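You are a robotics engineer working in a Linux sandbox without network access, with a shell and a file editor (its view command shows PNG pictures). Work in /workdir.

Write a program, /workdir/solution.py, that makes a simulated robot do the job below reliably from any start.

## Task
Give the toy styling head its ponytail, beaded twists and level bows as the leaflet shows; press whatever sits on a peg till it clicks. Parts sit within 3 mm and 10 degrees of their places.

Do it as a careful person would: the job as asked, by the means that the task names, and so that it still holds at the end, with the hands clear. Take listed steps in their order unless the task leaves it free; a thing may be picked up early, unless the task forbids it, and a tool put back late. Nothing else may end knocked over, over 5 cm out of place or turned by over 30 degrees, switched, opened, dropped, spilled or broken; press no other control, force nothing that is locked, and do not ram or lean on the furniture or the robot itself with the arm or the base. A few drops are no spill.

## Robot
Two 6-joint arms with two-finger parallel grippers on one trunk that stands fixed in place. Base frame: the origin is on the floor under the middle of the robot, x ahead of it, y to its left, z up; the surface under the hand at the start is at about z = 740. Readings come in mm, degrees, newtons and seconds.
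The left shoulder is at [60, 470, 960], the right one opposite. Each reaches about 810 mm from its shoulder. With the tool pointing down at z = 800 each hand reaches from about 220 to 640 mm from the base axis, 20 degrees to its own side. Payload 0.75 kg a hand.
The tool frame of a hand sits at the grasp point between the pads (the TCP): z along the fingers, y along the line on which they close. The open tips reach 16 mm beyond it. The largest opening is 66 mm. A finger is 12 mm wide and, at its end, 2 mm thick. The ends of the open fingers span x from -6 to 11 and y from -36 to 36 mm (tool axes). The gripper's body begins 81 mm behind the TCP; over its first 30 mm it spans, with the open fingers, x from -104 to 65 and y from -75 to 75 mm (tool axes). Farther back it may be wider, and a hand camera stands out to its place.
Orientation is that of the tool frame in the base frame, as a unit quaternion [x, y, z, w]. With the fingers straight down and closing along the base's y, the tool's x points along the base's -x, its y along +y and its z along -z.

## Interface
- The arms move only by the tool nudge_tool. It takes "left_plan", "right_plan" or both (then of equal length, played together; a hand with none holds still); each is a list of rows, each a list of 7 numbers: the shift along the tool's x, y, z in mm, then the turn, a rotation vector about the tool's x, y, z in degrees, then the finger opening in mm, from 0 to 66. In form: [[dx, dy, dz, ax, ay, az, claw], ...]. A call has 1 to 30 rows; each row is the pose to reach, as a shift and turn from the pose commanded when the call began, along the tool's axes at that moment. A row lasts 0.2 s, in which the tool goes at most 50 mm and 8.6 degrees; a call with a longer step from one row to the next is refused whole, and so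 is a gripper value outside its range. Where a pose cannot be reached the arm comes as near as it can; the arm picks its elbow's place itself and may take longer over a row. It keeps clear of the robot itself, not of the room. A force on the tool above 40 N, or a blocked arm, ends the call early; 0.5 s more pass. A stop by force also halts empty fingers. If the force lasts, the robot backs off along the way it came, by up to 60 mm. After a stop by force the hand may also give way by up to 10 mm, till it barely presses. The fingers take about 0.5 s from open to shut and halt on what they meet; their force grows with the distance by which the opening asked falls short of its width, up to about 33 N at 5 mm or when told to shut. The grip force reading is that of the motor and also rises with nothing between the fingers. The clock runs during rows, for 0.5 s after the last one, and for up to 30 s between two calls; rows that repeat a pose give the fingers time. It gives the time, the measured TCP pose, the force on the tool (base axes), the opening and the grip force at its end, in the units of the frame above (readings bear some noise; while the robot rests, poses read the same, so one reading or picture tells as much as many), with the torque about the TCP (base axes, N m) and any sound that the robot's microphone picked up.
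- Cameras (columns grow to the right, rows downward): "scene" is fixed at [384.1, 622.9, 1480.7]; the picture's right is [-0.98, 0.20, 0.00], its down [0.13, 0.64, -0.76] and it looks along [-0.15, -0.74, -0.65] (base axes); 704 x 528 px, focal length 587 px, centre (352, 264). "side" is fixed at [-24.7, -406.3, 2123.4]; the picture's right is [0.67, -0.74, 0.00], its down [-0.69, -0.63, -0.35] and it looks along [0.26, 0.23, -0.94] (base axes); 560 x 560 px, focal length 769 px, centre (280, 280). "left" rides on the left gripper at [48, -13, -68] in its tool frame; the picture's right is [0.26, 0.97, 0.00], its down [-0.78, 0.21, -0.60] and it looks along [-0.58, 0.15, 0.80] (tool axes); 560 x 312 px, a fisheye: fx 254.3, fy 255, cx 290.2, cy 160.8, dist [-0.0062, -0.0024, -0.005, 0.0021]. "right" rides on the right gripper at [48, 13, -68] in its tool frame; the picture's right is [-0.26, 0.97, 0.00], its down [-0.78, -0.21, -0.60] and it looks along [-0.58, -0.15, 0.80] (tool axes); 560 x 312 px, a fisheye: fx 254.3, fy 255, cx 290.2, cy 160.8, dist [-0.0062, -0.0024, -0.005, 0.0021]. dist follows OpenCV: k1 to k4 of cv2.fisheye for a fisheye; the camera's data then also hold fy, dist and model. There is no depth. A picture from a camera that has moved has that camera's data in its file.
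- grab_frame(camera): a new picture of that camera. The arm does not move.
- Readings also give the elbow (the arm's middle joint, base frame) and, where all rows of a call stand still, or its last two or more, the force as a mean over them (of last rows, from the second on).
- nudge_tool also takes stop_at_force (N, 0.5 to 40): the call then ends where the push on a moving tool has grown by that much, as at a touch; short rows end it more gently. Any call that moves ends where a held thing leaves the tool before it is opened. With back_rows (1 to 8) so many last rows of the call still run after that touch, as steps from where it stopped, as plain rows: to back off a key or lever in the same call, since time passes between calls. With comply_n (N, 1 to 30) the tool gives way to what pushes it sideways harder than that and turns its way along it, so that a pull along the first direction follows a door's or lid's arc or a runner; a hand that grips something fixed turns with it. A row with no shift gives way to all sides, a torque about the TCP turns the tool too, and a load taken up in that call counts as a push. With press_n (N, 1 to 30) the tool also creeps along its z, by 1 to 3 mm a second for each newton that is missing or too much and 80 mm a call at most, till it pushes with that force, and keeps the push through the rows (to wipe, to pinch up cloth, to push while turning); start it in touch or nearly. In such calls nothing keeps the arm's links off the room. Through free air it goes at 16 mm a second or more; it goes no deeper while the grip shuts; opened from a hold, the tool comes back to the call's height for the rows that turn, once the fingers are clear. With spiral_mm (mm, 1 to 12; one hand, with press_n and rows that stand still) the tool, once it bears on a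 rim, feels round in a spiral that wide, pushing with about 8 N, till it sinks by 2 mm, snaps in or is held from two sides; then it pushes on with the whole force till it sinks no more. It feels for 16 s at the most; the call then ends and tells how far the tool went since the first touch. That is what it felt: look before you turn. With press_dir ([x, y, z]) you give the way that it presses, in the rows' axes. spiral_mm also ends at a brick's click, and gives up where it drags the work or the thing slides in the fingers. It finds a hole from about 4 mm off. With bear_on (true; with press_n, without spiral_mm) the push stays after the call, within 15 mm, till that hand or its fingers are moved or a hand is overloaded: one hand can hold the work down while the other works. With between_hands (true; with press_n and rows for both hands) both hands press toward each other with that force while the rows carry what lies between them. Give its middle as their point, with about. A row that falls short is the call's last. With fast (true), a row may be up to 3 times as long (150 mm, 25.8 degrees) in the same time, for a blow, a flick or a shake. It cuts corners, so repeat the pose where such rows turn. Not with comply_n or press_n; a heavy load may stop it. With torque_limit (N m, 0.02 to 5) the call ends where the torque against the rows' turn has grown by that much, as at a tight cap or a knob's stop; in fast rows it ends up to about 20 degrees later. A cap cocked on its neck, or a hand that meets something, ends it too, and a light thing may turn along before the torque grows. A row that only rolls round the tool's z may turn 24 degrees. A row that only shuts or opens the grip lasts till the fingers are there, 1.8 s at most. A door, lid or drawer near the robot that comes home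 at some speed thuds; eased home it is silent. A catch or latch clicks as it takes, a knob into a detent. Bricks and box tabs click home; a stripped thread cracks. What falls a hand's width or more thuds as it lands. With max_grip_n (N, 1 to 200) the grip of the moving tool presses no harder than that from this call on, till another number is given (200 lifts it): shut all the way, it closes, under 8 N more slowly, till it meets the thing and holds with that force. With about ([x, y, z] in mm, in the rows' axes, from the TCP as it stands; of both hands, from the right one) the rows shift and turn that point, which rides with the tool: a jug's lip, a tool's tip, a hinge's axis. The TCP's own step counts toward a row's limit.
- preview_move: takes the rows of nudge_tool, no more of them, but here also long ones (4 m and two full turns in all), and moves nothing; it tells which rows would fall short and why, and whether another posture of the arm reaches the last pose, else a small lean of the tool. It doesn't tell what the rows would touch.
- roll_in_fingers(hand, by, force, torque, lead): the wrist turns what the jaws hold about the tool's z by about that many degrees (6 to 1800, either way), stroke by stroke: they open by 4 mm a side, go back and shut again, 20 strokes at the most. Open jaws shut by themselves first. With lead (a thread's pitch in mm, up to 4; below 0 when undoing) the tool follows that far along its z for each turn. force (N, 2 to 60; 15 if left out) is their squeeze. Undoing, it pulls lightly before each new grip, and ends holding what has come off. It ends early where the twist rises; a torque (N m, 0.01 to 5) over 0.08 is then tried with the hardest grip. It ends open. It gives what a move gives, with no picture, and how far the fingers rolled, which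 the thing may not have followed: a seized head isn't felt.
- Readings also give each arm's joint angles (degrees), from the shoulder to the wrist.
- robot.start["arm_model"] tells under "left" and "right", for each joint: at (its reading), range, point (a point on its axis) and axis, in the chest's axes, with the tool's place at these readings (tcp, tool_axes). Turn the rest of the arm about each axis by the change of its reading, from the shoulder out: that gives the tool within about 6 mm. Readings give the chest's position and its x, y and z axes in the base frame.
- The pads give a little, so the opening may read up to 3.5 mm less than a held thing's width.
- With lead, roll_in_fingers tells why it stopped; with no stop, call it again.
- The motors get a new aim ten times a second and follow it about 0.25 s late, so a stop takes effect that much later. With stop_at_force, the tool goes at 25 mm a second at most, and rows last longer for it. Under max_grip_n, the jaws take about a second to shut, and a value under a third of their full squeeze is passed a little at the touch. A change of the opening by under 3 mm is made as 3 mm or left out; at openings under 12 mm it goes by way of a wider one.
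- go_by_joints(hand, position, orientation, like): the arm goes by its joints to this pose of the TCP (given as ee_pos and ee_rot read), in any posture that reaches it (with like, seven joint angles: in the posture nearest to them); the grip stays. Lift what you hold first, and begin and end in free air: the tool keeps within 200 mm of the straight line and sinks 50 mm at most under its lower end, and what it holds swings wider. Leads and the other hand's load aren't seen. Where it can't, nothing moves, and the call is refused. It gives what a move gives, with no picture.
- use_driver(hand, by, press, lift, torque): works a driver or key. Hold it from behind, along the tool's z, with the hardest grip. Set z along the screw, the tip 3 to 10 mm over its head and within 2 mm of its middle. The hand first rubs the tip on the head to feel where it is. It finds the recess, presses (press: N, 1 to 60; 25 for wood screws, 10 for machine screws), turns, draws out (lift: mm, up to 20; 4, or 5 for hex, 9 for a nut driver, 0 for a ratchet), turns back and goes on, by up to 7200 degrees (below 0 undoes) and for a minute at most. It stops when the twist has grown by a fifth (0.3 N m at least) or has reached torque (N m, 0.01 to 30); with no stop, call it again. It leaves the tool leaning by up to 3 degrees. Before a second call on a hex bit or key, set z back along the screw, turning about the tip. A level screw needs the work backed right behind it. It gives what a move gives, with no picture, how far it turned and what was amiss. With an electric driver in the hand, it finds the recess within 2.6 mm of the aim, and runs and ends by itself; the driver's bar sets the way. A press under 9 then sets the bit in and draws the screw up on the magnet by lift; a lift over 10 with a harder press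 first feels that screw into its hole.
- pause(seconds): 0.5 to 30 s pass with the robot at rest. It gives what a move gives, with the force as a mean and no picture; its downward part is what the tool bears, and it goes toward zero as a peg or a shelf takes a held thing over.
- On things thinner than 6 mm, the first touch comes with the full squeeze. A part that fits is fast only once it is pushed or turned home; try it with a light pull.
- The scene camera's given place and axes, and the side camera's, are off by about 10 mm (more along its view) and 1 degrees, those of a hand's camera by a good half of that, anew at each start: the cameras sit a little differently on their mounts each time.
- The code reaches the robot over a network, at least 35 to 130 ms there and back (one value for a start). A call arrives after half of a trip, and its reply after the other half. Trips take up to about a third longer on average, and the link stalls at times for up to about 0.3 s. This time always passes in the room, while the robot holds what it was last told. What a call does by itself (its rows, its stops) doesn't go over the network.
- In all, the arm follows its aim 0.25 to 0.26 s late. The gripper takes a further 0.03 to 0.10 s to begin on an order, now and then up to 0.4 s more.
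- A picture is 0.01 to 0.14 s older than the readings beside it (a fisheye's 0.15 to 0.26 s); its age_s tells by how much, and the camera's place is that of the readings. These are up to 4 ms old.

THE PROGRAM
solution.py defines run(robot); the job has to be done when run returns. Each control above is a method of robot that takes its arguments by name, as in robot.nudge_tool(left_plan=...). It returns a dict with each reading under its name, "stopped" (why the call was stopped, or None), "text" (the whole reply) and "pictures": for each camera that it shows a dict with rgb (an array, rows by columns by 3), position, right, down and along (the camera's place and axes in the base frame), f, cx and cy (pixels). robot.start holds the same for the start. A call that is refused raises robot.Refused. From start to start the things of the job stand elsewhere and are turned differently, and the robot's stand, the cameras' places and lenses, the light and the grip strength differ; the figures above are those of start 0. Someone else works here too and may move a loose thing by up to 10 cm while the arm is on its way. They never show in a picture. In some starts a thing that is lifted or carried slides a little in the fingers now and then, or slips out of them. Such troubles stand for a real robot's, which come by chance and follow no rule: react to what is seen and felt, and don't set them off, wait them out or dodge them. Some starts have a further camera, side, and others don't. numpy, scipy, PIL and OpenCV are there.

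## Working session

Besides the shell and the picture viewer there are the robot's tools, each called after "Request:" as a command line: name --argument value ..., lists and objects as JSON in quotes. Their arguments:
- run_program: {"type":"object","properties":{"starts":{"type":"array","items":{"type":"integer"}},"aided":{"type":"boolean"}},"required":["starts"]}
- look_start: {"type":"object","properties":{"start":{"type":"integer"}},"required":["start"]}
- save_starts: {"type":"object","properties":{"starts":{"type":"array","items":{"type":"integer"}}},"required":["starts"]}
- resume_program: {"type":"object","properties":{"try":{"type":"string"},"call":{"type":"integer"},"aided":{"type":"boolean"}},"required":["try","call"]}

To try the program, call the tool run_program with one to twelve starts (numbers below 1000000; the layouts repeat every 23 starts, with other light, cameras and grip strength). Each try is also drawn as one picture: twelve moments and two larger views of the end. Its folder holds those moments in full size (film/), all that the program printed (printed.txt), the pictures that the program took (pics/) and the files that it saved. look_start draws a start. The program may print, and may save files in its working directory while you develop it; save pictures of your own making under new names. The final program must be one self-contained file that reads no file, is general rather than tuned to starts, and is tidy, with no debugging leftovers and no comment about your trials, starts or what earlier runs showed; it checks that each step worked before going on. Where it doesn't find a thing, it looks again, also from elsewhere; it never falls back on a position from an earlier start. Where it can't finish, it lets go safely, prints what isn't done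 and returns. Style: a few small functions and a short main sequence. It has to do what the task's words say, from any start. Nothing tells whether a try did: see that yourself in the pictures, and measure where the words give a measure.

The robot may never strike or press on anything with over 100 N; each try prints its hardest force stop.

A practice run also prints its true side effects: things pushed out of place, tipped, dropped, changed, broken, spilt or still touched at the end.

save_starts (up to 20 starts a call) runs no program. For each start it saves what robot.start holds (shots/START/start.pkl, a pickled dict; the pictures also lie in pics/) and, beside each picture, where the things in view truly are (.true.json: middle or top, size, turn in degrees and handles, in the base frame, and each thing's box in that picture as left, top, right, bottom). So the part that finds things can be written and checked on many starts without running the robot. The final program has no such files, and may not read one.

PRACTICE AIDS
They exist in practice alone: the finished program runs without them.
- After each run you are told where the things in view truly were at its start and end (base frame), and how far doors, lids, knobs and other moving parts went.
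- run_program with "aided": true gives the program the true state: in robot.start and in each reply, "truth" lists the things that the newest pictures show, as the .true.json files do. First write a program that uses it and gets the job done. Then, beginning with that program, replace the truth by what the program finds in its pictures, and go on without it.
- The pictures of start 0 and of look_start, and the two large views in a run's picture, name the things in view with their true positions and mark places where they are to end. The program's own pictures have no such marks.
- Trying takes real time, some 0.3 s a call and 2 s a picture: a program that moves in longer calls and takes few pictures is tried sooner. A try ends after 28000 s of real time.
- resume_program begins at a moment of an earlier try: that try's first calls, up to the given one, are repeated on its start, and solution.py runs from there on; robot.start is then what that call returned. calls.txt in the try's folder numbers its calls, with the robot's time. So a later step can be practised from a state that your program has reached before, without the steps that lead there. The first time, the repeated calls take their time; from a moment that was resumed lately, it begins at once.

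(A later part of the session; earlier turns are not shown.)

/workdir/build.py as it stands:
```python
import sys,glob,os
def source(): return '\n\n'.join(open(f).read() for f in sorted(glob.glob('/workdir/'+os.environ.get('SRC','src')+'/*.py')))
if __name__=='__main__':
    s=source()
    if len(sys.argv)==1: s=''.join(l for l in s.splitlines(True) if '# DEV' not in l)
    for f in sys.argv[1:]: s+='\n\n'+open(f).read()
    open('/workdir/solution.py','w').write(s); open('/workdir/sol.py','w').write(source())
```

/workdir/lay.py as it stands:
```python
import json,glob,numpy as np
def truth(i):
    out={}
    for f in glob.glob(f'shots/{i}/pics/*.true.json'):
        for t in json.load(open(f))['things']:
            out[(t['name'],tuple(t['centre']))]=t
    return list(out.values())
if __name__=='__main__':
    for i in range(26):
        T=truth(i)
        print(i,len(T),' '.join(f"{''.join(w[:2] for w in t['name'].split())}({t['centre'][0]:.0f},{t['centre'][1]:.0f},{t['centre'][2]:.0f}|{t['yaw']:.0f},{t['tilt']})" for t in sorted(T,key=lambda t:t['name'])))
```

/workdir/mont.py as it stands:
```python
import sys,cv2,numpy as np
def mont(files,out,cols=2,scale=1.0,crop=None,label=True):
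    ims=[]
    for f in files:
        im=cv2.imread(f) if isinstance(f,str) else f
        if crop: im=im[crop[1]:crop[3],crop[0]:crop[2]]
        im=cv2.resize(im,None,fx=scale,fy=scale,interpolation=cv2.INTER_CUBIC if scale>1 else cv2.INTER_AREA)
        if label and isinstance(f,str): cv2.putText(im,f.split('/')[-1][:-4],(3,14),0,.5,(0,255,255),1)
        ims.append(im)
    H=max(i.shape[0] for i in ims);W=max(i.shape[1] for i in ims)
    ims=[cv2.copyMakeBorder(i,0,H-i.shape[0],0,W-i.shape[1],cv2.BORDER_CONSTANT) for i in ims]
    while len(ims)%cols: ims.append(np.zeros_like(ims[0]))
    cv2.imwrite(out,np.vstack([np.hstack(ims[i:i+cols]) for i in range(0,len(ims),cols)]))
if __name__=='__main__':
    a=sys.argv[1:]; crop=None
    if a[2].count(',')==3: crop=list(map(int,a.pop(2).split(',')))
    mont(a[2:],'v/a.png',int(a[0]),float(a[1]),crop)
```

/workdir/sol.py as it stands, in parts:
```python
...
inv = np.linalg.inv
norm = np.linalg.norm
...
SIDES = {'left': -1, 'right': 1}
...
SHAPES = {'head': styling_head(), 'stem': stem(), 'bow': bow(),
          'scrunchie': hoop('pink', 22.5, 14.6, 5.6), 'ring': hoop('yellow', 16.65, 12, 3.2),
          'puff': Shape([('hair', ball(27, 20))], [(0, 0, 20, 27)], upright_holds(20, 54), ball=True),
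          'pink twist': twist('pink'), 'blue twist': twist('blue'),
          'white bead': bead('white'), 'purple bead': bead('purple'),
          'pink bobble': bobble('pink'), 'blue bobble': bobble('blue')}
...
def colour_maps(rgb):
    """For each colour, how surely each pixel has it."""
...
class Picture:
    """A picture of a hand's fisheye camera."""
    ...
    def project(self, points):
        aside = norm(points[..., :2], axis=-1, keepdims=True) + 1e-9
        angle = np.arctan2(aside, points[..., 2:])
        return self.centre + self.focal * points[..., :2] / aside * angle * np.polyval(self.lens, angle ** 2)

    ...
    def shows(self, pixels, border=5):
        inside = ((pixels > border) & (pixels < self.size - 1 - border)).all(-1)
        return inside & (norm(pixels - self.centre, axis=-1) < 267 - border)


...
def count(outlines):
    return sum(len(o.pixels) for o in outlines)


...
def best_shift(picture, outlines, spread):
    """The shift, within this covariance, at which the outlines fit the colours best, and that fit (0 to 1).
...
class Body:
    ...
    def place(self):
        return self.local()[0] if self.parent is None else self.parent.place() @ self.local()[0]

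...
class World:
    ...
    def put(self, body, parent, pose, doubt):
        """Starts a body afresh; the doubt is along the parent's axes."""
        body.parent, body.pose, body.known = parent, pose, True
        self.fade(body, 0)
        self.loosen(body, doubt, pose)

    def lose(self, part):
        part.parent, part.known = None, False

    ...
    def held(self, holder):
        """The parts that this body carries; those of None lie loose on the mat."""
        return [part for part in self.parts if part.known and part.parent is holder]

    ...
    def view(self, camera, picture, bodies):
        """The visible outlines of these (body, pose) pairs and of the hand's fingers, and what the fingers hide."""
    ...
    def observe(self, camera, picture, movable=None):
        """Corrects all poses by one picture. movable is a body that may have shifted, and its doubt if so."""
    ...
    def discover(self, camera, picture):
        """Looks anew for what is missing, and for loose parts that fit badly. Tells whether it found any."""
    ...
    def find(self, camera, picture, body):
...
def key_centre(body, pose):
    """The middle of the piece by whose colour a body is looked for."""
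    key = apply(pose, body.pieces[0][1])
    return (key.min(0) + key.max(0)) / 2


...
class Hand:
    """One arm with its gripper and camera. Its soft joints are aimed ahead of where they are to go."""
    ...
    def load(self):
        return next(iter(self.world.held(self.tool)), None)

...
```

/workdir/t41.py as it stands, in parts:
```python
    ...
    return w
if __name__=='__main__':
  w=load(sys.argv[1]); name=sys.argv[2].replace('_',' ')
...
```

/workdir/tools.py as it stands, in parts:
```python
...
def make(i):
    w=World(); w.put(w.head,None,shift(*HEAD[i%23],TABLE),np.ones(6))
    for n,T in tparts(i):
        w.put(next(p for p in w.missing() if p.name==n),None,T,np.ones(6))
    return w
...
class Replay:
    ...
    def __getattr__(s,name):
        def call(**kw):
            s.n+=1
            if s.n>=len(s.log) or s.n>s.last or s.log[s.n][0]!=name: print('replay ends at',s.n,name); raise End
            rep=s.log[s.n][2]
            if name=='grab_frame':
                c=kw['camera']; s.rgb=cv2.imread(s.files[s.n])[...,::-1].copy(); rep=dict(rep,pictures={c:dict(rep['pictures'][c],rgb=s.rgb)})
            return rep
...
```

```bash
cd /workdir && grep -A7 "bobble left 0.4\|bobble right 0.2" runs/025_start948991/notes.txt | cut -c1-700; grep -A7 "pink twist left 2.4" runs/025_start608393/notes.txt | cut -c1-300
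```

```text
pink bobble left 0.4 tilt 28  # 308
   at [-0.1 -1.1 -0.3] fit 0.98 gap -1.1 held 0.98 [ 0.4 -0.   0.6] [ 0. -0.  0.]
   fit 0.86 0.00 lined 1.0,-0.5,11.1 (4.3,-0.4,11.3 X4.4,-0.3,11.2 down -0.3,2.4,3.5 34N(27) -0.2,2.7,2.1
   fit 0.92 0.00 lined -1.0,2.0,10.6 (4.8,0.0,10.7 X4.9,0.3,10.7 (3.0,0.2,9.3 X3.3,0.4,9.0 (0.1,-1.4,9.3 X0.9,-1.2,9.3 (0.9,1.0,8.9 p1.5,2.2,8.5 (5.0,2.2,8.9 X4.8,3.6,8.4 (-1.1,-0.9,8.9 X-1.2,-0.5,8.8 (1.9,-2.2,9.6 X2.2,-1.3,9.1 down -0.2,2.5,3.3 34N(28) -0.2,2.9,-0.8
   fit 0.84 0.00 lined -0.2,1.1,10.6 (2.4,-0.0,6.7 p2.6,0.1,6.6 (5.4,-0.1,7.0 X6.1,-0.3,7.2 (1.5,0.4,6.4 X1.7,0.6,6.3 Y2.0,0.9,6.2 (2.9,-2.7,6.8 X3.2,-2.4,6.9 Y3.3,-2.2,6.6 down 0.8,2.8,4.1 34N(27) 0.3,3.0,-1.9
pink bobble: the part does not go onto its pin
   left 1.00 1.00 [-0.5 -0.3  0.   0.  -0.   0. ]
pink bobble left 0.3 tilt 28  # 426
--
blue bobble right 0.2 tilt 28  # 453
   at [0.  0.8 0.2] fit 1.00 gap -1.4 held 1.00 [ 0.  -0.   0.1] [-0. -0. -0.]
   fit 1.00 0.00 lined 0.3,1.2,12.1 (0.6,1.5,11.7 X0.4,1.2,11.7 (-0.8,0.8,9.3 X-0.9,0.6,9.2 (-1.2,-1.4,8.3 p-2.0,-1.5,4.9 down -1.4,-0.8,3.9 34N(32) -0.7,-0.0,-3.0
   fit 1.00 0.00 lined 0.2,-0.2,10.8 (1.8,0.3,8.6 X1.6,0.1,8.5 (-1.6,0.7,7.3 p-1.5,-1.0,3.0 down -0.6,-0.3,2.3 34N(30) -1.1,-0.2,-1.2
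   fit 1.00 0.00 lined -0.6,-0.5,10.8 (0.5,-0.5,9.1 X0.3,-0.7,9.0 (0.8,1.5,9.5 X0.7,1.3,9.4 (1.2,-1.6,9.1 X1.2,-1.8,9.0 (0.2,2.4,9.4 X0.1,2.4,9.2 down -1.1,-0.4,3.6 34N(31) -1.1,-0.3,-0.5
blue bobble: the part does not go onto its pin
   route -15.0
   left 1.00 1.00 [-7.2 11.4 -7.1 -0.2  0.3  0.7]
pink twist left 2.4 tilt 60  # 161
   rethink 0.83 0.94 -0.18 !
# 168 nudge None left hand out of reach, approached as far as the arm can: row 3 (row 3: the arm would meet the robot's body; short by 7.0 mm and 3.0 degrees)
# 170 nudge None left hand out of reach, approached as far as the arm can: row 2 (row 2: the arm would meet the robot's body; short by 7.0 mm and 1.0 degrees)
# 172 nudge None left hand out of reach, approached as far as the arm can: row 2 (row 2: the arm would meet the robot's body; short by 7.0 mm and 0.0 degrees)
# 175 nudge None left hand out of reach, approached as far as the arm can: row 1 (row 1: the arm would meet the robot's body; short by 12.0 mm and 2.0 degrees)
   at [-3.  -2.  -1.1] fit 0.83 gap -0.4 held 0.93 [-0.5  0.   0.1] [1. 0. 1.]
   fit 0.65 0.97 lined 0.8,-0.8,11.8 (2.7,1.9,9.9 X2.9,1.8,9.7 (1.1,3.4,9.9 X1.3,3.4,9.6 down -0.5,-0.1,2.3 20N(19) -1.0,-0.6,0.8 tool [ 0.5  0.  -1.7]
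```

View /workdir/v/a.png

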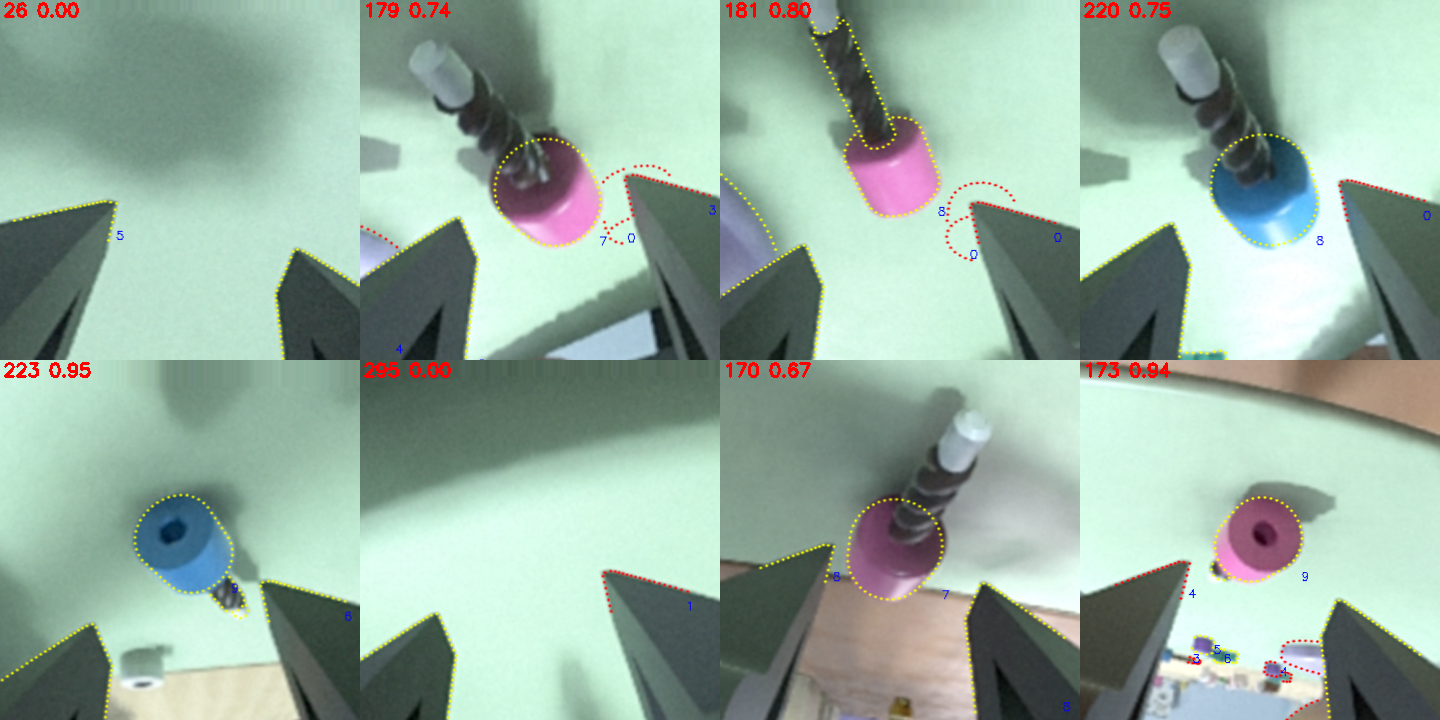

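```bash
cd /workdir && for r in runs/025_*; do echo $r; awk '/^[a-z]/{n=$1" "$2} /N\(/{match($0,/down .*/); print "  ",n,substr($0,RSTART,110)}' $r/notes.txt; done; grep -h rethink runs/025_*/notes.txt
```

```text
runs/025_start168402
   stem left down -0.1,-0.1,2.3 20N(22) -0.3,-0.0,0.9 tool [ 0.7  0.4 -1. ]
   puff right down 0.1,-0.2,1.8 15N(16) -0.6,-0.3,0.6 tool [ 0.2  0.5 -0.8]
   pink twist down 0.0,0.3,0.8 15N(15) -0.2,0.5,-0.1 tool [-0.4 -0.1 -0.3]
   blue twist down -0.8,-0.1,2.1 15N(13) -1.1,-0.1,0.2 tool [ 0.4  0.  -1.5]
   pink bobble down -1.0,-0.7,3.2 15N(15) 0.0,-0.9,2.2 tool [ 1.3 -0.2 -1.8]
   blue bobble down -0.6,0.1,1.0 15N(17) -0.0,-0.2,-0.5 tool [0.3 0.3 0.2]
   bow right down -1.6,-0.6,3.8 34N(26) -1.8,0.7,0.2 tool [-1.1  0.4 -1.3]
runs/025_start252230
   stem left down -0.6,0.7,5.1 20N(23) -0.6,0.3,-0.3 tool [-0.2 -0.2 -1.3]
   puff right down -0.2,0.5,1.9 15N(19) -0.1,0.2,-0.2 tool [-0.  -0.4 -0.6]
   pink twist down -1.2,0.5,2.6 10N(12) -1.7,0.2,1.4 tool [ 1.1 -0.5 -2. ]
   blue twist down 0.1,-0.9,3.2 25N(18) -0.3,-0.9,0.4 tool [ 0.8  0.9 -1.4]
   pink bobble down 0.3,-1.0,3.6 20N(18) 0.8,0.2,1.3 tool [ 1.2 -0.9 -1.5]
   blue bobble down -0.9,2.3,5.4 34N(27) -0.7,2.3,0.9
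   blue bobble down -1.0,2.4,1.8 30N(18) -0.6,3.3,-9.7 tool [-0.7  0.4  9.3]
runs/025_start586446
   stem left down -0.4,1.2,1.8 20N(23) -0.1,1.3,0.7 tool [-0.  -0.8 -1.3]
   puff right down 0.2,-0.2,1.7 20N(22) -0.0,-0.4,0.3 tool [ 0.5 -0.1 -0.2]
   pink twist down -1.8,0.6,1.9 20N(23) -1.9,0.3,-0.1 tool [ 1.3  0.5 -1.8]
   blue twist down -2.2,0.6,1.4 15N(15) -2.4,0.7,0.0 tool [ 1.4  0.4 -2. ]
   pink bobble down 0.1,-0.9,3.0 20N(24) 0.7,-1.0,1.8 tool [ 1.6 -0.6 -1.4]
   blue bobble down 0.6,0.3,2.2 15N(18) 0.2,-0.1,1.3 tool [ 0.2 -0.4 -1.4]
   bow right down -1.3,0.1,1.7 10N(14) -1.2,0.2,1.1 tool [ 0.5  0.2 -1.7]
runs/025_start608393
   stem left down 0.0,0.4,2.7 20N(23) -0.3,0.4,0.7 tool [ 0.8 -0.  -0.6]
   puff right down -0.1,0.5,2.1 20N(23) 0.7,0.2,1.0 tool [ 0.1  0.4 -1.1]
   pink twist down -0.5,-0.1,2.3 20N(19) -1.0,-0.6,0.8 tool [ 0.5  0.  -1.7]
   blue twist down -0.8,-0.9,3.1 10N(9) -0.9,-0.4,2.0 tool [ 0.8  0.5 -2. ]
   pink bobble down -0.6,-0.0,2.1 20N(21) -0.9,0.6,0.3 tool [ 0.3  0.6 -0.6]
   blue bobble down -0.0,0.3,2.5 15N(18) -0.3,0.8,1.3 tool [ 0.3  0.5 -1.2]
runs/025_start948991
   stem right down 0.1,-0.1,1.7 15N(15) 0.1,0.2,-0.1 tool [ 0.3 -0.1 -0. ]
   puff right down 0.1,0.8,2.0 15N(19) 0.4,0.6,0.1 tool [-0.1  0.2 -0.5]
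   pink twist down -0.3,-0.1,2.4 20N(19) 0.0,-0.5,0.3 tool [ 0.5  0.1 -1.2]
   blue twist down -1.4,0.2,1.5 20N(19) -1.7,0.1,-0.8 tool [ 1.2  0.3 -1.3]
   pink bobble down -0.3,2.4,3.5 34N(27) -0.2,2.7,2.1
   pink bobble down -0.2,2.5,3.3 34N(28) -0.2,2.9,-0.8
   pink bobble down 0.8,2.8,4.1 34N(27) 0.3,3.0,-1.9
   pink bobble down 0.9,-0.1,3.0 15N(14) 0.6,0.8,1.3 tool [ 1.3 -0.3 -1.2]
   blue bobble down -1.4,-0.8,3.9 34N(32) -0.7,-0.0,-3.0
   blue bobble down -0.6,-0.3,2.3 34N(30) -1.1,-0.2,-1.2
   blue bobble down -1.1,-0.4,3.6 34N(31) -1.1,-0.3,-0.5
   blue bobble down 0.7,-0.1,2.4 25N(26) 0.4,0.0,0.2 tool [ 0.1 -0.3 -1.2]
   bow right down 0.5,-0.3,3.7 10N(11) 0.4,-0.2,2.0 tool [ 0.6  0.3 -2.4]
   rethink 0.63 0.71 -0.18 !
   rethink 0.46 1.0 0.0 !
   rethink 0.6 0.73 -0.18 !
   rethink 0.25 0.66 0.0 !
   rethink 0.66 0.77 -0.18 !
   rethink 0.3 0.96 0.0 !
   rethink 0.83 0.94 -0.18 !
```

Request:
save_starts --starts '[1001,1002,1003,1004,1005,1006,1007,1008,1009,1010,1011,1012,1013,1014,1015,1016,1017,1018,1019,1020]'

```text
shots/1001: start.pkl, pics/000_scene.true.json, pics/000_right.true.json, pics/000_left.true.json, pics/000_side.true.json
shots/1002: start.pkl, pics/000_scene.true.json, pics/000_right.true.json, pics/000_left.true.json, pics/000_side.true.json
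shots/1003: start.pkl, pics/000_scene.true.json, pics/000_right.true.json, pics/000_left.true.json, pics/000_side.true.json
shots/1004: start.pkl, pics/000_scene.true.json, pics/000_right.true.json, pics/000_left.true.json, pics/000_side.true.json
shots/1005: start.pkl, pics/000_scene.true.json, pics/000_right.true.json, pics/000_left.true.json, pics/000_side.true.json
shots/1006: start.pkl, pics/000_scene.true.json, pics/000_right.true.json, pics/000_left.true.json, pics/000_side.true.json
shots/1007: start.pkl, pics/000_scene.true.json, pics/000_right.true.json, pics/000_left.true.json, pics/000_side.true.json
shots/1008: start.pkl, pics/000_scene.true.json, pics/000_right.true.json, pics/000_left.true.json, pics/000_side.true.json
shots/1009: start.pkl, pics/000_scene.true.json, pics/000_right.true.json, pics/000_left.true.json, pics/000_side.true.json
shots/1010: start.pkl, pics/000_scene.true.json, pics/000_right.true.json, pics/000_left.true.json, pics/000_side.true.json
shots/1011: start.pkl, pics/000_scene.true.json, pics/000_right.true.json, pics/000_left.true.json, pics/000_side.true.json
shots/1012: start.pkl, pics/000_scene.true.json, pics/000_right.true.json, pics/000_left.true.json, pics/000_side.true.json
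shots/1013: start.pkl, pics/000_scene.true.json, pics/000_right.true.json, pics/000_left.true.json, pics/000_side.true.json
shots/1014: start.pkl, pics/000_scene.true.json, pics/000_right.true.json, pics/000_left.true.json, pics/000_side.true.json
shots/1015: start.pkl, pics/000_scene.true.json, pics/000_right.true.json, pics/000_left.true.json, pics/000_side.true.json
shots/1016: start.pkl, pics/000_scene.true.json, pics/000_right.true.json, pics/000_left.true.json, pics/000_side.true.json
shots/1017: start.pkl, pics/000_scene.true.json, pics/000_right.true.json, pics/000_left.true.json, pics/000_side.true.json
shots/1018: start.pkl, pics/000_scene.true.json, pics/000_right.true.json, pics/000_left.true.json, pics/000_side.true.json
shots/1019: start.pkl, pics/000_scene.true.json, pics/000_right.true.json, pics/000_left.true.json, pics/000_side.true.json
shots/1020: start.pkl, pics/000_scene.true.json, pics/000_right.true.json, pics/000_left.true.json, pics/000_side.true.json
```

```bash
cd /workdir && grep -n -A16 "def rethink" src/d_world.py; ls shots | tr '\n' ' '; ls shots/0 shots/0/pics
```

```text
178:    def rethink(self, camera, picture, part):
179-        """Lets a lying part rest in another way, or end for end, if it fits better so. Tells whether it did."""
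180-        spot = key_centre(part, part.pose)
181-        yaw = np.arctan2(part.pose[1, 2], part.pose[0, 2]) / RAD
182-        poses = [resting(part, rest, spot, yaw + end)
183-                 for rest in [part.shape.rest] + part.shape.other_rests for end in (0, 180)]
184-        fit, pose = max(((self.fit_at(camera, picture, part, pose), pose) for pose in poses
185-                         if pose[:3, 2] @ part.pose[:3, 2] < np.cos(5 * RAD)), key=lambda guess: guess[0])
186-        better = fit > self.fit_at(camera, picture, part, part.pose) + 0.08
187-        if better: print('   rethink', round(self.fit_at(camera, picture, part, part.pose), 2), round(fit, 2), pose[2, 2].round(2), int(better) * '!')  # DEV
188-        if better:
189-            self.put(part, None, frame(pose[:3, 3], pose[:3, 2], part.pose[:3, 0]), [3, 3, 0.2, 0.2, 0.2, 8])
190-        return better
191-
192-    def discover(self, camera, picture):
193-        """Looks anew for what is missing, and for loose parts that fit badly. Tells whether it found any."""
194-        if not self.head.known:
0 1 10 1001 1002 1003 1004 1005 1006 1007 1008 1009 1010 1011 1012 1013 1014 1015 1016 1017 1018 1019 1020 11 12 13 14 15 16 17 18 19 2 20 21 22 23 24 25 3 4 5 6 7 8 9 shots/0:
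pics
start.pkl

shots/0/pics:
000_left.json
000_left.png
000_left.true.json
000_right.json
000_right.png
000_right.true.json
000_scene.json
000_scene.png
000_scene.true.json
000_side.json
000_side.png
000_side.true.json
```

Request:
save_starts --starts '[1021,1022,1023,1024,1025,1026,1027,1028,1029,1030,1031,1032,1033,1034,1035,1036,1037,1038,1039,1040]'

```text
shots/1021: start.pkl, pics/000_scene.true.json, pics/000_right.true.json, pics/000_left.true.json, pics/000_side.true.json
shots/1022: start.pkl, pics/000_scene.true.json, pics/000_right.true.json, pics/000_left.true.json, pics/000_side.true.json
shots/1023: start.pkl, pics/000_scene.true.json, pics/000_right.true.json, pics/000_left.true.json, pics/000_side.true.json
shots/1024: start.pkl, pics/000_scene.true.json, pics/000_right.true.json, pics/000_left.true.json, pics/000_side.true.json
shots/1025: start.pkl, pics/000_scene.true.json, pics/000_right.true.json, pics/000_left.true.json, pics/000_side.true.json
shots/1026: start.pkl, pics/000_scene.true.json, pics/000_right.true.json, pics/000_left.true.json, pics/000_side.true.json
shots/1027: start.pkl, pics/000_scene.true.json, pics/000_right.true.json, pics/000_left.true.json, pics/000_side.true.json
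shots/1028: start.pkl, pics/000_scene.true.json, pics/000_right.true.json, pics/000_left.true.json, pics/000_side.true.json
shots/1029: start.pkl, pics/000_scene.true.json, pics/000_right.true.json, pics/000_left.true.json, pics/000_side.true.json
shots/1030: start.pkl, pics/000_scene.true.json, pics/000_right.true.json, pics/000_left.true.json, pics/000_side.true.json
shots/1031: start.pkl, pics/000_scene.true.json, pics/000_right.true.json, pics/000_left.true.json, pics/000_side.true.json
shots/1032: start.pkl, pics/000_scene.true.json, pics/000_right.true.json, pics/000_left.true.json, pics/000_side.true.json
shots/1033: start.pkl, pics/000_scene.true.json, pics/000_right.true.json, pics/000_left.true.json, pics/000_side.true.json
shots/1034: start.pkl, pics/000_scene.true.json, pics/000_right.true.json, pics/000_left.true.json, pics/000_side.true.json
shots/1035: start.pkl, pics/000_scene.true.json, pics/000_right.true.json, pics/000_left.true.json, pics/000_side.true.json
shots/1036: start.pkl, pics/000_scene.true.json, pics/000_right.true.json, pics/000_left.true.json, pics/000_side.true.json
shots/1037: start.pkl, pics/000_scene.true.json, pics/000_right.true.json, pics/000_left.true.json, pics/000_side.true.json
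shots/1038: start.pkl, pics/000_scene.true.json, pics/000_right.true.json, pics/000_left.true.json, pics/000_side.true.json
shots/1039: start.pkl, pics/000_scene.true.json, pics/000_right.true.json, pics/000_left.true.json, pics/000_side.true.json
shots/1040: start.pkl, pics/000_scene.true.json, pics/000_right.true.json, pics/000_left.true.json, pics/000_side.true.json
```

Request:
save_starts --starts '[1041,1042,1043,1044,1045,1046,1047,1048,1049,1050,1051,1052,1053,1054,1055,1056,1057,1058,1059,1060]'

```text
shots/1041: start.pkl, pics/000_scene.true.json, pics/000_right.true.json, pics/000_left.true.json, pics/000_side.true.json
shots/1042: start.pkl, pics/000_scene.true.json, pics/000_right.true.json, pics/000_left.true.json, pics/000_side.true.json
shots/1043: start.pkl, pics/000_scene.true.json, pics/000_right.true.json, pics/000_left.true.json, pics/000_side.true.json
shots/1044: start.pkl, pics/000_scene.true.json, pics/000_right.true.json, pics/000_left.true.json, pics/000_side.true.json
shots/1045: start.pkl, pics/000_scene.true.json, pics/000_right.true.json, pics/000_left.true.json, pics/000_side.true.json
shots/1046: start.pkl, pics/000_scene.true.json, pics/000_right.true.json, pics/000_left.true.json, pics/000_side.true.json
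shots/1047: start.pkl, pics/000_scene.true.json, pics/000_right.true.json, pics/000_left.true.json, pics/000_side.true.json
shots/1048: start.pkl, pics/000_scene.true.json, pics/000_right.true.json, pics/000_left.true.json, pics/000_side.true.json
shots/1049: start.pkl, pics/000_scene.true.json, pics/000_right.true.json, pics/000_left.true.json, pics/000_side.true.json
shots/1050: start.pkl, pics/000_scene.true.json, pics/000_right.true.json, pics/000_left.true.json, pics/000_side.true.json
shots/1051: start.pkl, pics/000_scene.true.json, pics/000_right.true.json, pics/000_left.true.json, pics/000_side.true.json
shots/1052: start.pkl, pics/000_scene.true.json, pics/000_right.true.json, pics/000_left.true.json, pics/000_side.true.json
shots/1053: start.pkl, pics/000_scene.true.json, pics/000_right.true.json, pics/000_left.true.json, pics/000_side.true.json
shots/1054: start.pkl, pics/000_scene.true.json, pics/000_right.true.json, pics/000_left.true.json, pics/000_side.true.json
shots/1055: start.pkl, pics/000_scene.true.json, pics/000_right.true.json, pics/000_left.true.json, pics/000_side.true.json
shots/1056: start.pkl, pics/000_scene.true.json, pics/000_right.true.json, pics/000_left.true.json, pics/000_side.true.json
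shots/1057: start.pkl, pics/000_scene.true.json, pics/000_right.true.json, pics/000_left.true.json, pics/000_side.true.json
shots/1058: start.pkl, pics/000_scene.true.json, pics/000_right.true.json, pics/000_left.true.json, pics/000_side.true.json
shots/1059: start.pkl, pics/000_scene.true.json, pics/000_right.true.json, pics/000_left.true.json, pics/000_side.true.json
shots/1060: start.pkl, pics/000_scene.true.json, pics/000_right.true.json, pics/000_left.true.json, pics/000_side.true.json
```

Request:
save_starts --starts '[1061,1062,1063,1064,1065,1066,1067,1068,1069,1070,1071,1072,1073,1074,1075,1076,1077,1078,1079,168402]'

```text
shots/1061: start.pkl, pics/000_scene.true.json, pics/000_right.true.json, pics/000_left.true.json, pics/000_side.true.json
shots/1062: start.pkl, pics/000_scene.true.json, pics/000_right.true.json, pics/000_left.true.json, pics/000_side.true.json
shots/1063: start.pkl, pics/000_scene.true.json, pics/000_right.true.json, pics/000_left.true.json, pics/000_side.true.json
shots/1064: start.pkl, pics/000_scene.true.json, pics/000_right.true.json, pics/000_left.true.json, pics/000_side.true.json
shots/1065: start.pkl, pics/000_scene.true.json, pics/000_right.true.json, pics/000_left.true.json, pics/000_side.true.json
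shots/1066: start.pkl, pics/000_scene.true.json, pics/000_right.true.json, pics/000_left.true.json, pics/000_side.true.json
shots/1067: start.pkl, pics/000_scene.true.json, pics/000_right.true.json, pics/000_left.true.json, pics/000_side.true.json
shots/1068: start.pkl, pics/000_scene.true.json, pics/000_right.true.json, pics/000_left.true.json, pics/000_side.true.json
shots/1069: start.pkl, pics/000_scene.true.json, pics/000_right.true.json, pics/000_left.true.json, pics/000_side.true.json
shots/1070: start.pkl, pics/000_scene.true.json, pics/000_right.true.json, pics/000_left.true.json, pics/000_side.true.json
shots/1071: start.pkl, pics/000_scene.true.json, pics/000_right.true.json, pics/000_left.true.json, pics/000_side.true.json
shots/1072: start.pkl, pics/000_scene.true.json, pics/000_right.true.json, pics/000_left.true.json, pics/000_side.true.json
shots/1073: start.pkl, pics/000_scene.true.json, pics/000_right.true.json, pics/000_left.true.json, pics/000_side.true.json
shots/1074: start.pkl, pics/000_scene.true.json, pics/000_right.true.json, pics/000_left.true.json, pics/000_side.true.json
shots/1075: start.pkl, pics/000_scene.true.json, pics/000_right.true.json, pics/000_left.true.json, pics/000_side.true.json
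shots/1076: start.pkl, pics/000_scene.true.json, pics/000_right.true.json, pics/000_left.true.json, pics/000_side.true.json
shots/1077: start.pkl, pics/000_scene.true.json, pics/000_right.true.json, pics/000_left.true.json, pics/000_side.true.json
shots/1078: start.pkl, pics/000_scene.true.json, pics/000_right.true.json, pics/000_left.true.json, pics/000_side.true.json
shots/1079: start.pkl, pics/000_scene.true.json, pics/000_right.true.json, pics/000_left.true.json, pics/000_side.true.json
shots/168402: start.pkl, pics/000_scene.true.json, pics/000_right.true.json, pics/000_left.true.json, pics/000_side.true.json
```

```bash
cd /workdir && python3 - <<'EOF'
from tools import *
ims=[]
for s in list(range(1001,1080))+[168402]:
    im=cv2.imread(f'shots/{s}/pics/000_right.png')[:,60:500]; im=cv2.resize(im,None,fx=.42,fy=.42,interpolation=cv2.INTER_AREA); cv2.putText(im,str(s),(3,125),0,.45,(0,255,255),1); ims.append(im)
mont(ims,'v/a.png',10,1)
EOF
```

```text
(no output)
```

View /workdir/v/a.png

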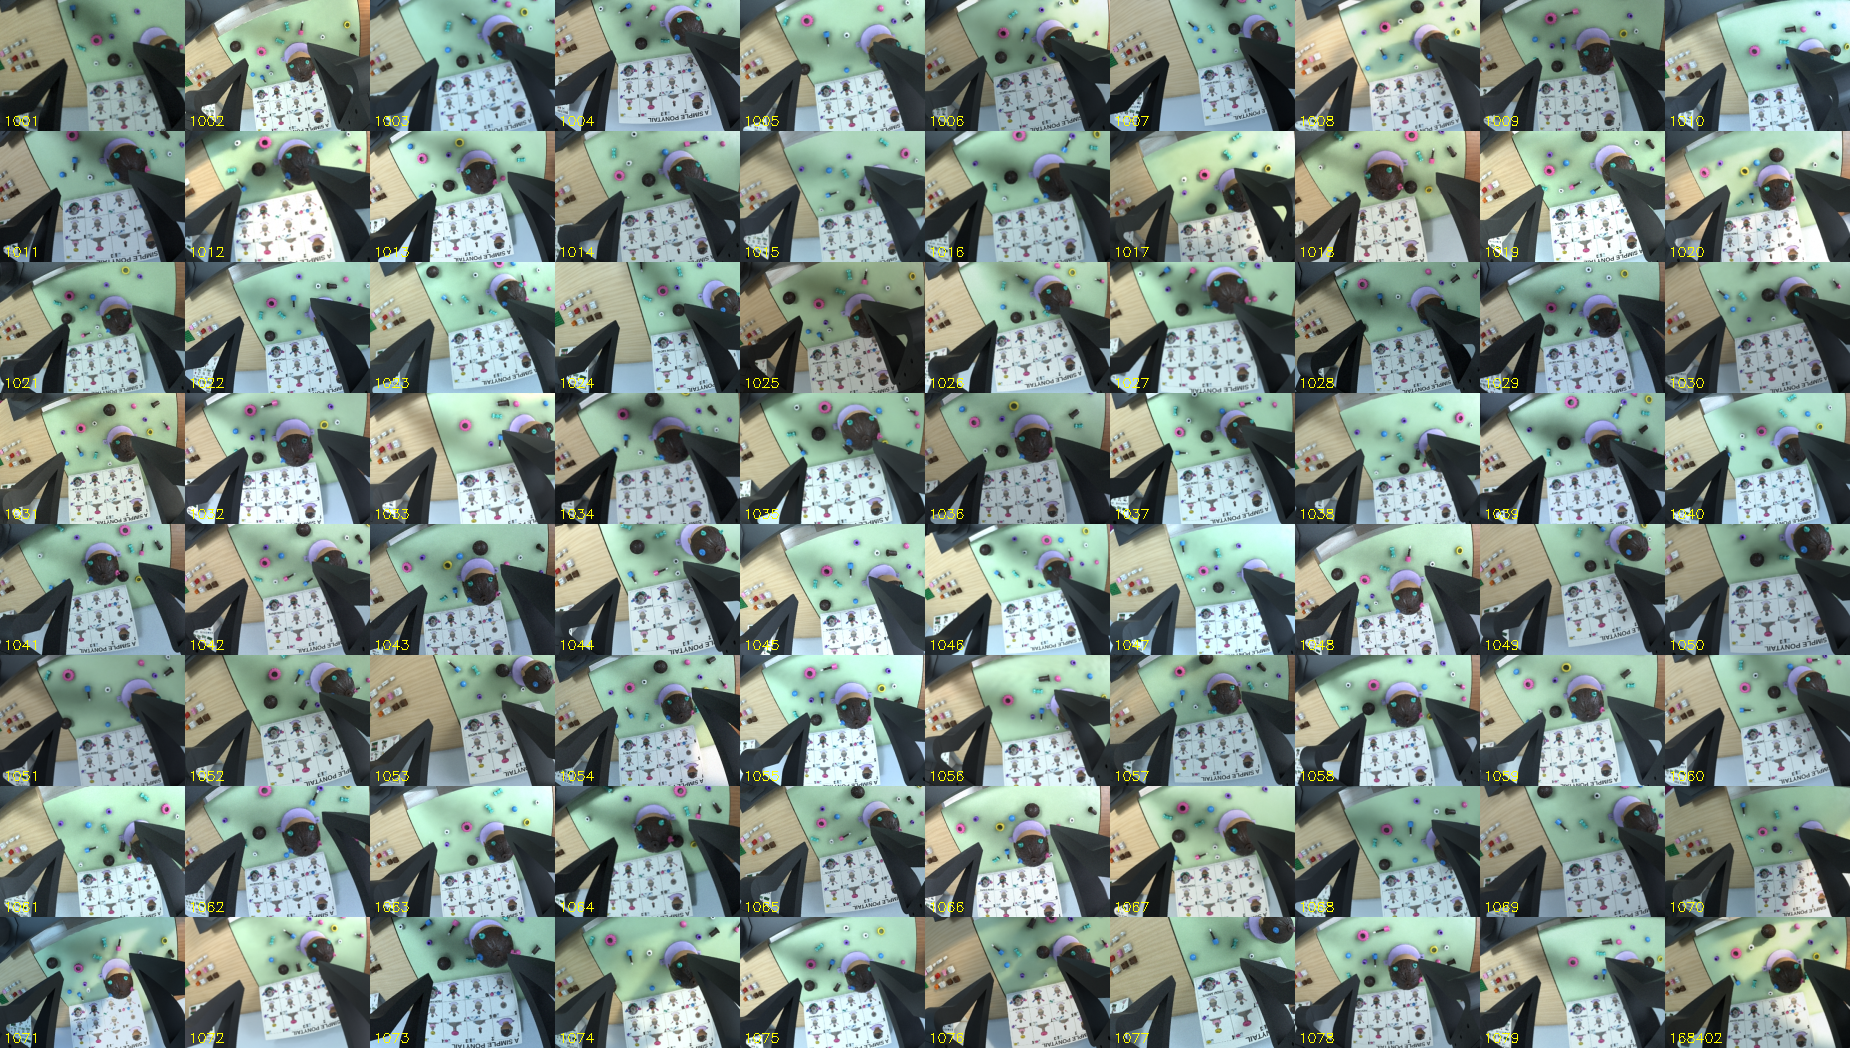

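```bash
cd /workdir && cat > mkst.py <<'EOF'
from tools import *
# worlds fitted to the start pictures, from the true places
class R:
    def __init__(s,st): s.start=st
def fitted(s,name):
    st=pickle.load(open(f'shots/{s}/start.pkl','rb')); w=make(s); h=Hand(R(st),w,name); pic=Picture(st['pictures'][name])
    for b in w.things: w.put(b,None,b.pose,[1,1,.2,.2,.2,2])
    for _ in range(2): w.observe(h.camera,pic)
    return w,h,st['pictures'][name]
if __name__=='__main__':
    out={}
    for s in sorted(map(int,os.listdir('shots'))):
        for name in SIDES:
            w,h,shot=fitted(s,name); h.robot=None; out[s,name]=w,h,shot
    pickle.dump(out,open('ds/starts.pk','wb'))
EOF
time python3 mkst.py && cat > evst.py <<'EOF'
from tools import *
import collections,copy
# for each part in clear view of a start picture: is it found from scratch?
S=pickle.load(open('ds/starts.pk','rb')); k=int(sys.argv[1]); rows=[]; ghosts=[]
for (s,name),(w,h,shot) in list(S.items())[k::2]:
    pic=Picture(shot); O,hid=w.view(h.camera,pic,[(b,b.place()) for b in w.things if b.known])
    T=[(p.name,p.pose,p.in_view if p.fit is not None else 0,best_shift(pic,O[p],np.eye(2))[1] if count(O.get(p,[]))>8 else 0,pic.project((inv(h.camera.place())@np.r_[key_centre(p,p.pose),1])[:3])) for p in w.things]
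    hp=w.head.pose
    for p in w.things: w.lose(p); p.fit=None
    ok=w.find(h.camera,pic,w.head) and norm((w.head.pose-hp)[:2,3])<20; rows.append((s,name,'head',T[0][2],T[0][3],ok,T[0][4]))
    w.put(w.head,None,hp,np.ones(6)); w.discover(h.camera,pic)
    F=[(p.name,p.pose) for p in w.held(None)]
    for n,P,v,f,u in T[1:]:
        if v>.9 and pic.shows(u,25): rows.append((s,name,n,v,f,any(m==n and norm((Q-P)[:2,3])<15 for m,Q in F),u))
    ghosts+=[(s,name,m,0,0,0,pic.project((inv(h.camera.place())@Q)[:3,3])) for m,Q in F if not any(m==n and norm((Q-P)[:2,3])<15 for n,P,*_ in T)]
pickle.dump((rows,ghosts),open(f'ds/st{k}.pk','wb'))
EOF
cat > shst.py <<'EOF'
from tools import *
import collections
rows,ghosts=[sum(x,[]) for x in zip(*[pickle.load(open(f'ds/st{k}.pk','rb')) for k in (0,1)])]
for n in SHAPES:
    r=[x for x in rows if x[2]==n]; f=np.array([x[4] for x in r])
    print(n.ljust(12),len(r),'fit',np.percentile(f,[2,10,50]).round(2),'missed',len([x for x in r if not x[5]]),' '.join(f'{x[0]}{x[1][0]}' for x in r if not x[5])[:170])
print('ghosts',collections.Counter(g[2] for g in ghosts))
if len(sys.argv)>1:
    ims=[]
    for x in (ghosts if sys.argv[1]=='ghosts' else [x for x in rows if not x[5] and x[2].replace(' ','_') in sys.argv[1:]])[:48]:
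        rgb=cv2.imread(f'shots/{x[0]}/pics/000_{x[1]}.png'); M=colour_maps(rgb[...,::-1].copy()); c=tuple(map(float,x[6]))
        m=np.dstack([np.clip(M[SHAPES[x[2]].pieces[0][0]],0,1),M['mat']*.5,M['hair']*.8])
        im=np.hstack([cv2.resize(cv2.getRectSubPix(a,(50,50),c),None,fx=2.6,fy=2.6,interpolation=cv2.INTER_CUBIC) for a in (rgb,(255*m).astype(np.uint8))]); cv2.putText(im,f'{x[0]}{x[1][0]} {x[2]} {x[4]:.2f}',(2,12),0,.42,(0,255,255),1); ims.append(im)
    mont(ims,'v/a.png',6,1)
EOF
time (python3 evst.py 0 & python3 evst.py 1; wait); python3 shst.py
```

```text
head         212 fit [0.51 0.59 0.76] missed 138 0l 1l 2l 3l 4l 5l 7l 9l 10l 11l 12l 13l 14l 16l 17l 18l 19l 21l 23l 24l 25l 1001l 1002l 1003l 1005l 1006l 1007l 1008l 1010l 1012l 1013l 1014l 1017l 1018l 1019l 1020l 1021
stem         139 fit [0.53 0.67 0.91] missed 12 5l 1009l 1040l 1055l 3r 14r 1006r 1015r 1035r 1038r 1052r 1061r
bow          210 fit [0.6  0.77 0.89] missed 2 1006l 1012l
scrunchie    133 fit [1. 1. 1.] missed 0 
ring         110 fit [0.91 0.99 1.  ] missed 0 
puff         95 fit [0.89 1.   1.  ] missed 1 1018r
pink twist   125 fit [0.71 0.79 0.92] missed 6 1l 1017l 1063l 11r 1010r 1045r
blue twist   114 fit [0.08 0.71 0.89] missed 11 1008l 1055l 1058l 1078l 21r 1010r 1040r 1042r 1056r 1067r 1079r
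white bead   204 fit [0.76 0.85 0.97] missed 2 1040l 1001r
purple bead  238 fit [0.6  0.77 0.95] missed 8 5l 9l 24l 1008l 1025l 1076l 1008r 1010r
pink bobble  110 fit [0.86 0.96 1.  ] missed 2 1027r 1056r
blue bobble  127 fit [0.85 0.95 1.  ] missed 7 1030l 1037l 1076l 18r 1042r 1049r 1062r
ghosts Counter({'blue bobble': 10, 'pink bobble': 7, 'stem': 6, 'white bead': 4, 'blue twist': 3})
real	2m48.905s
user	2m45.594s
sys	0m3.201s

real	3m59.808s
user	6m45.233s
sys	0m0.790s
```

```bash
cd /workdir && python3 shst.py stem bow puff pink_twist blue_twist white_bead purple_bead pink_bobble blue_bobble >/dev/null
```

```text
(no output)
```

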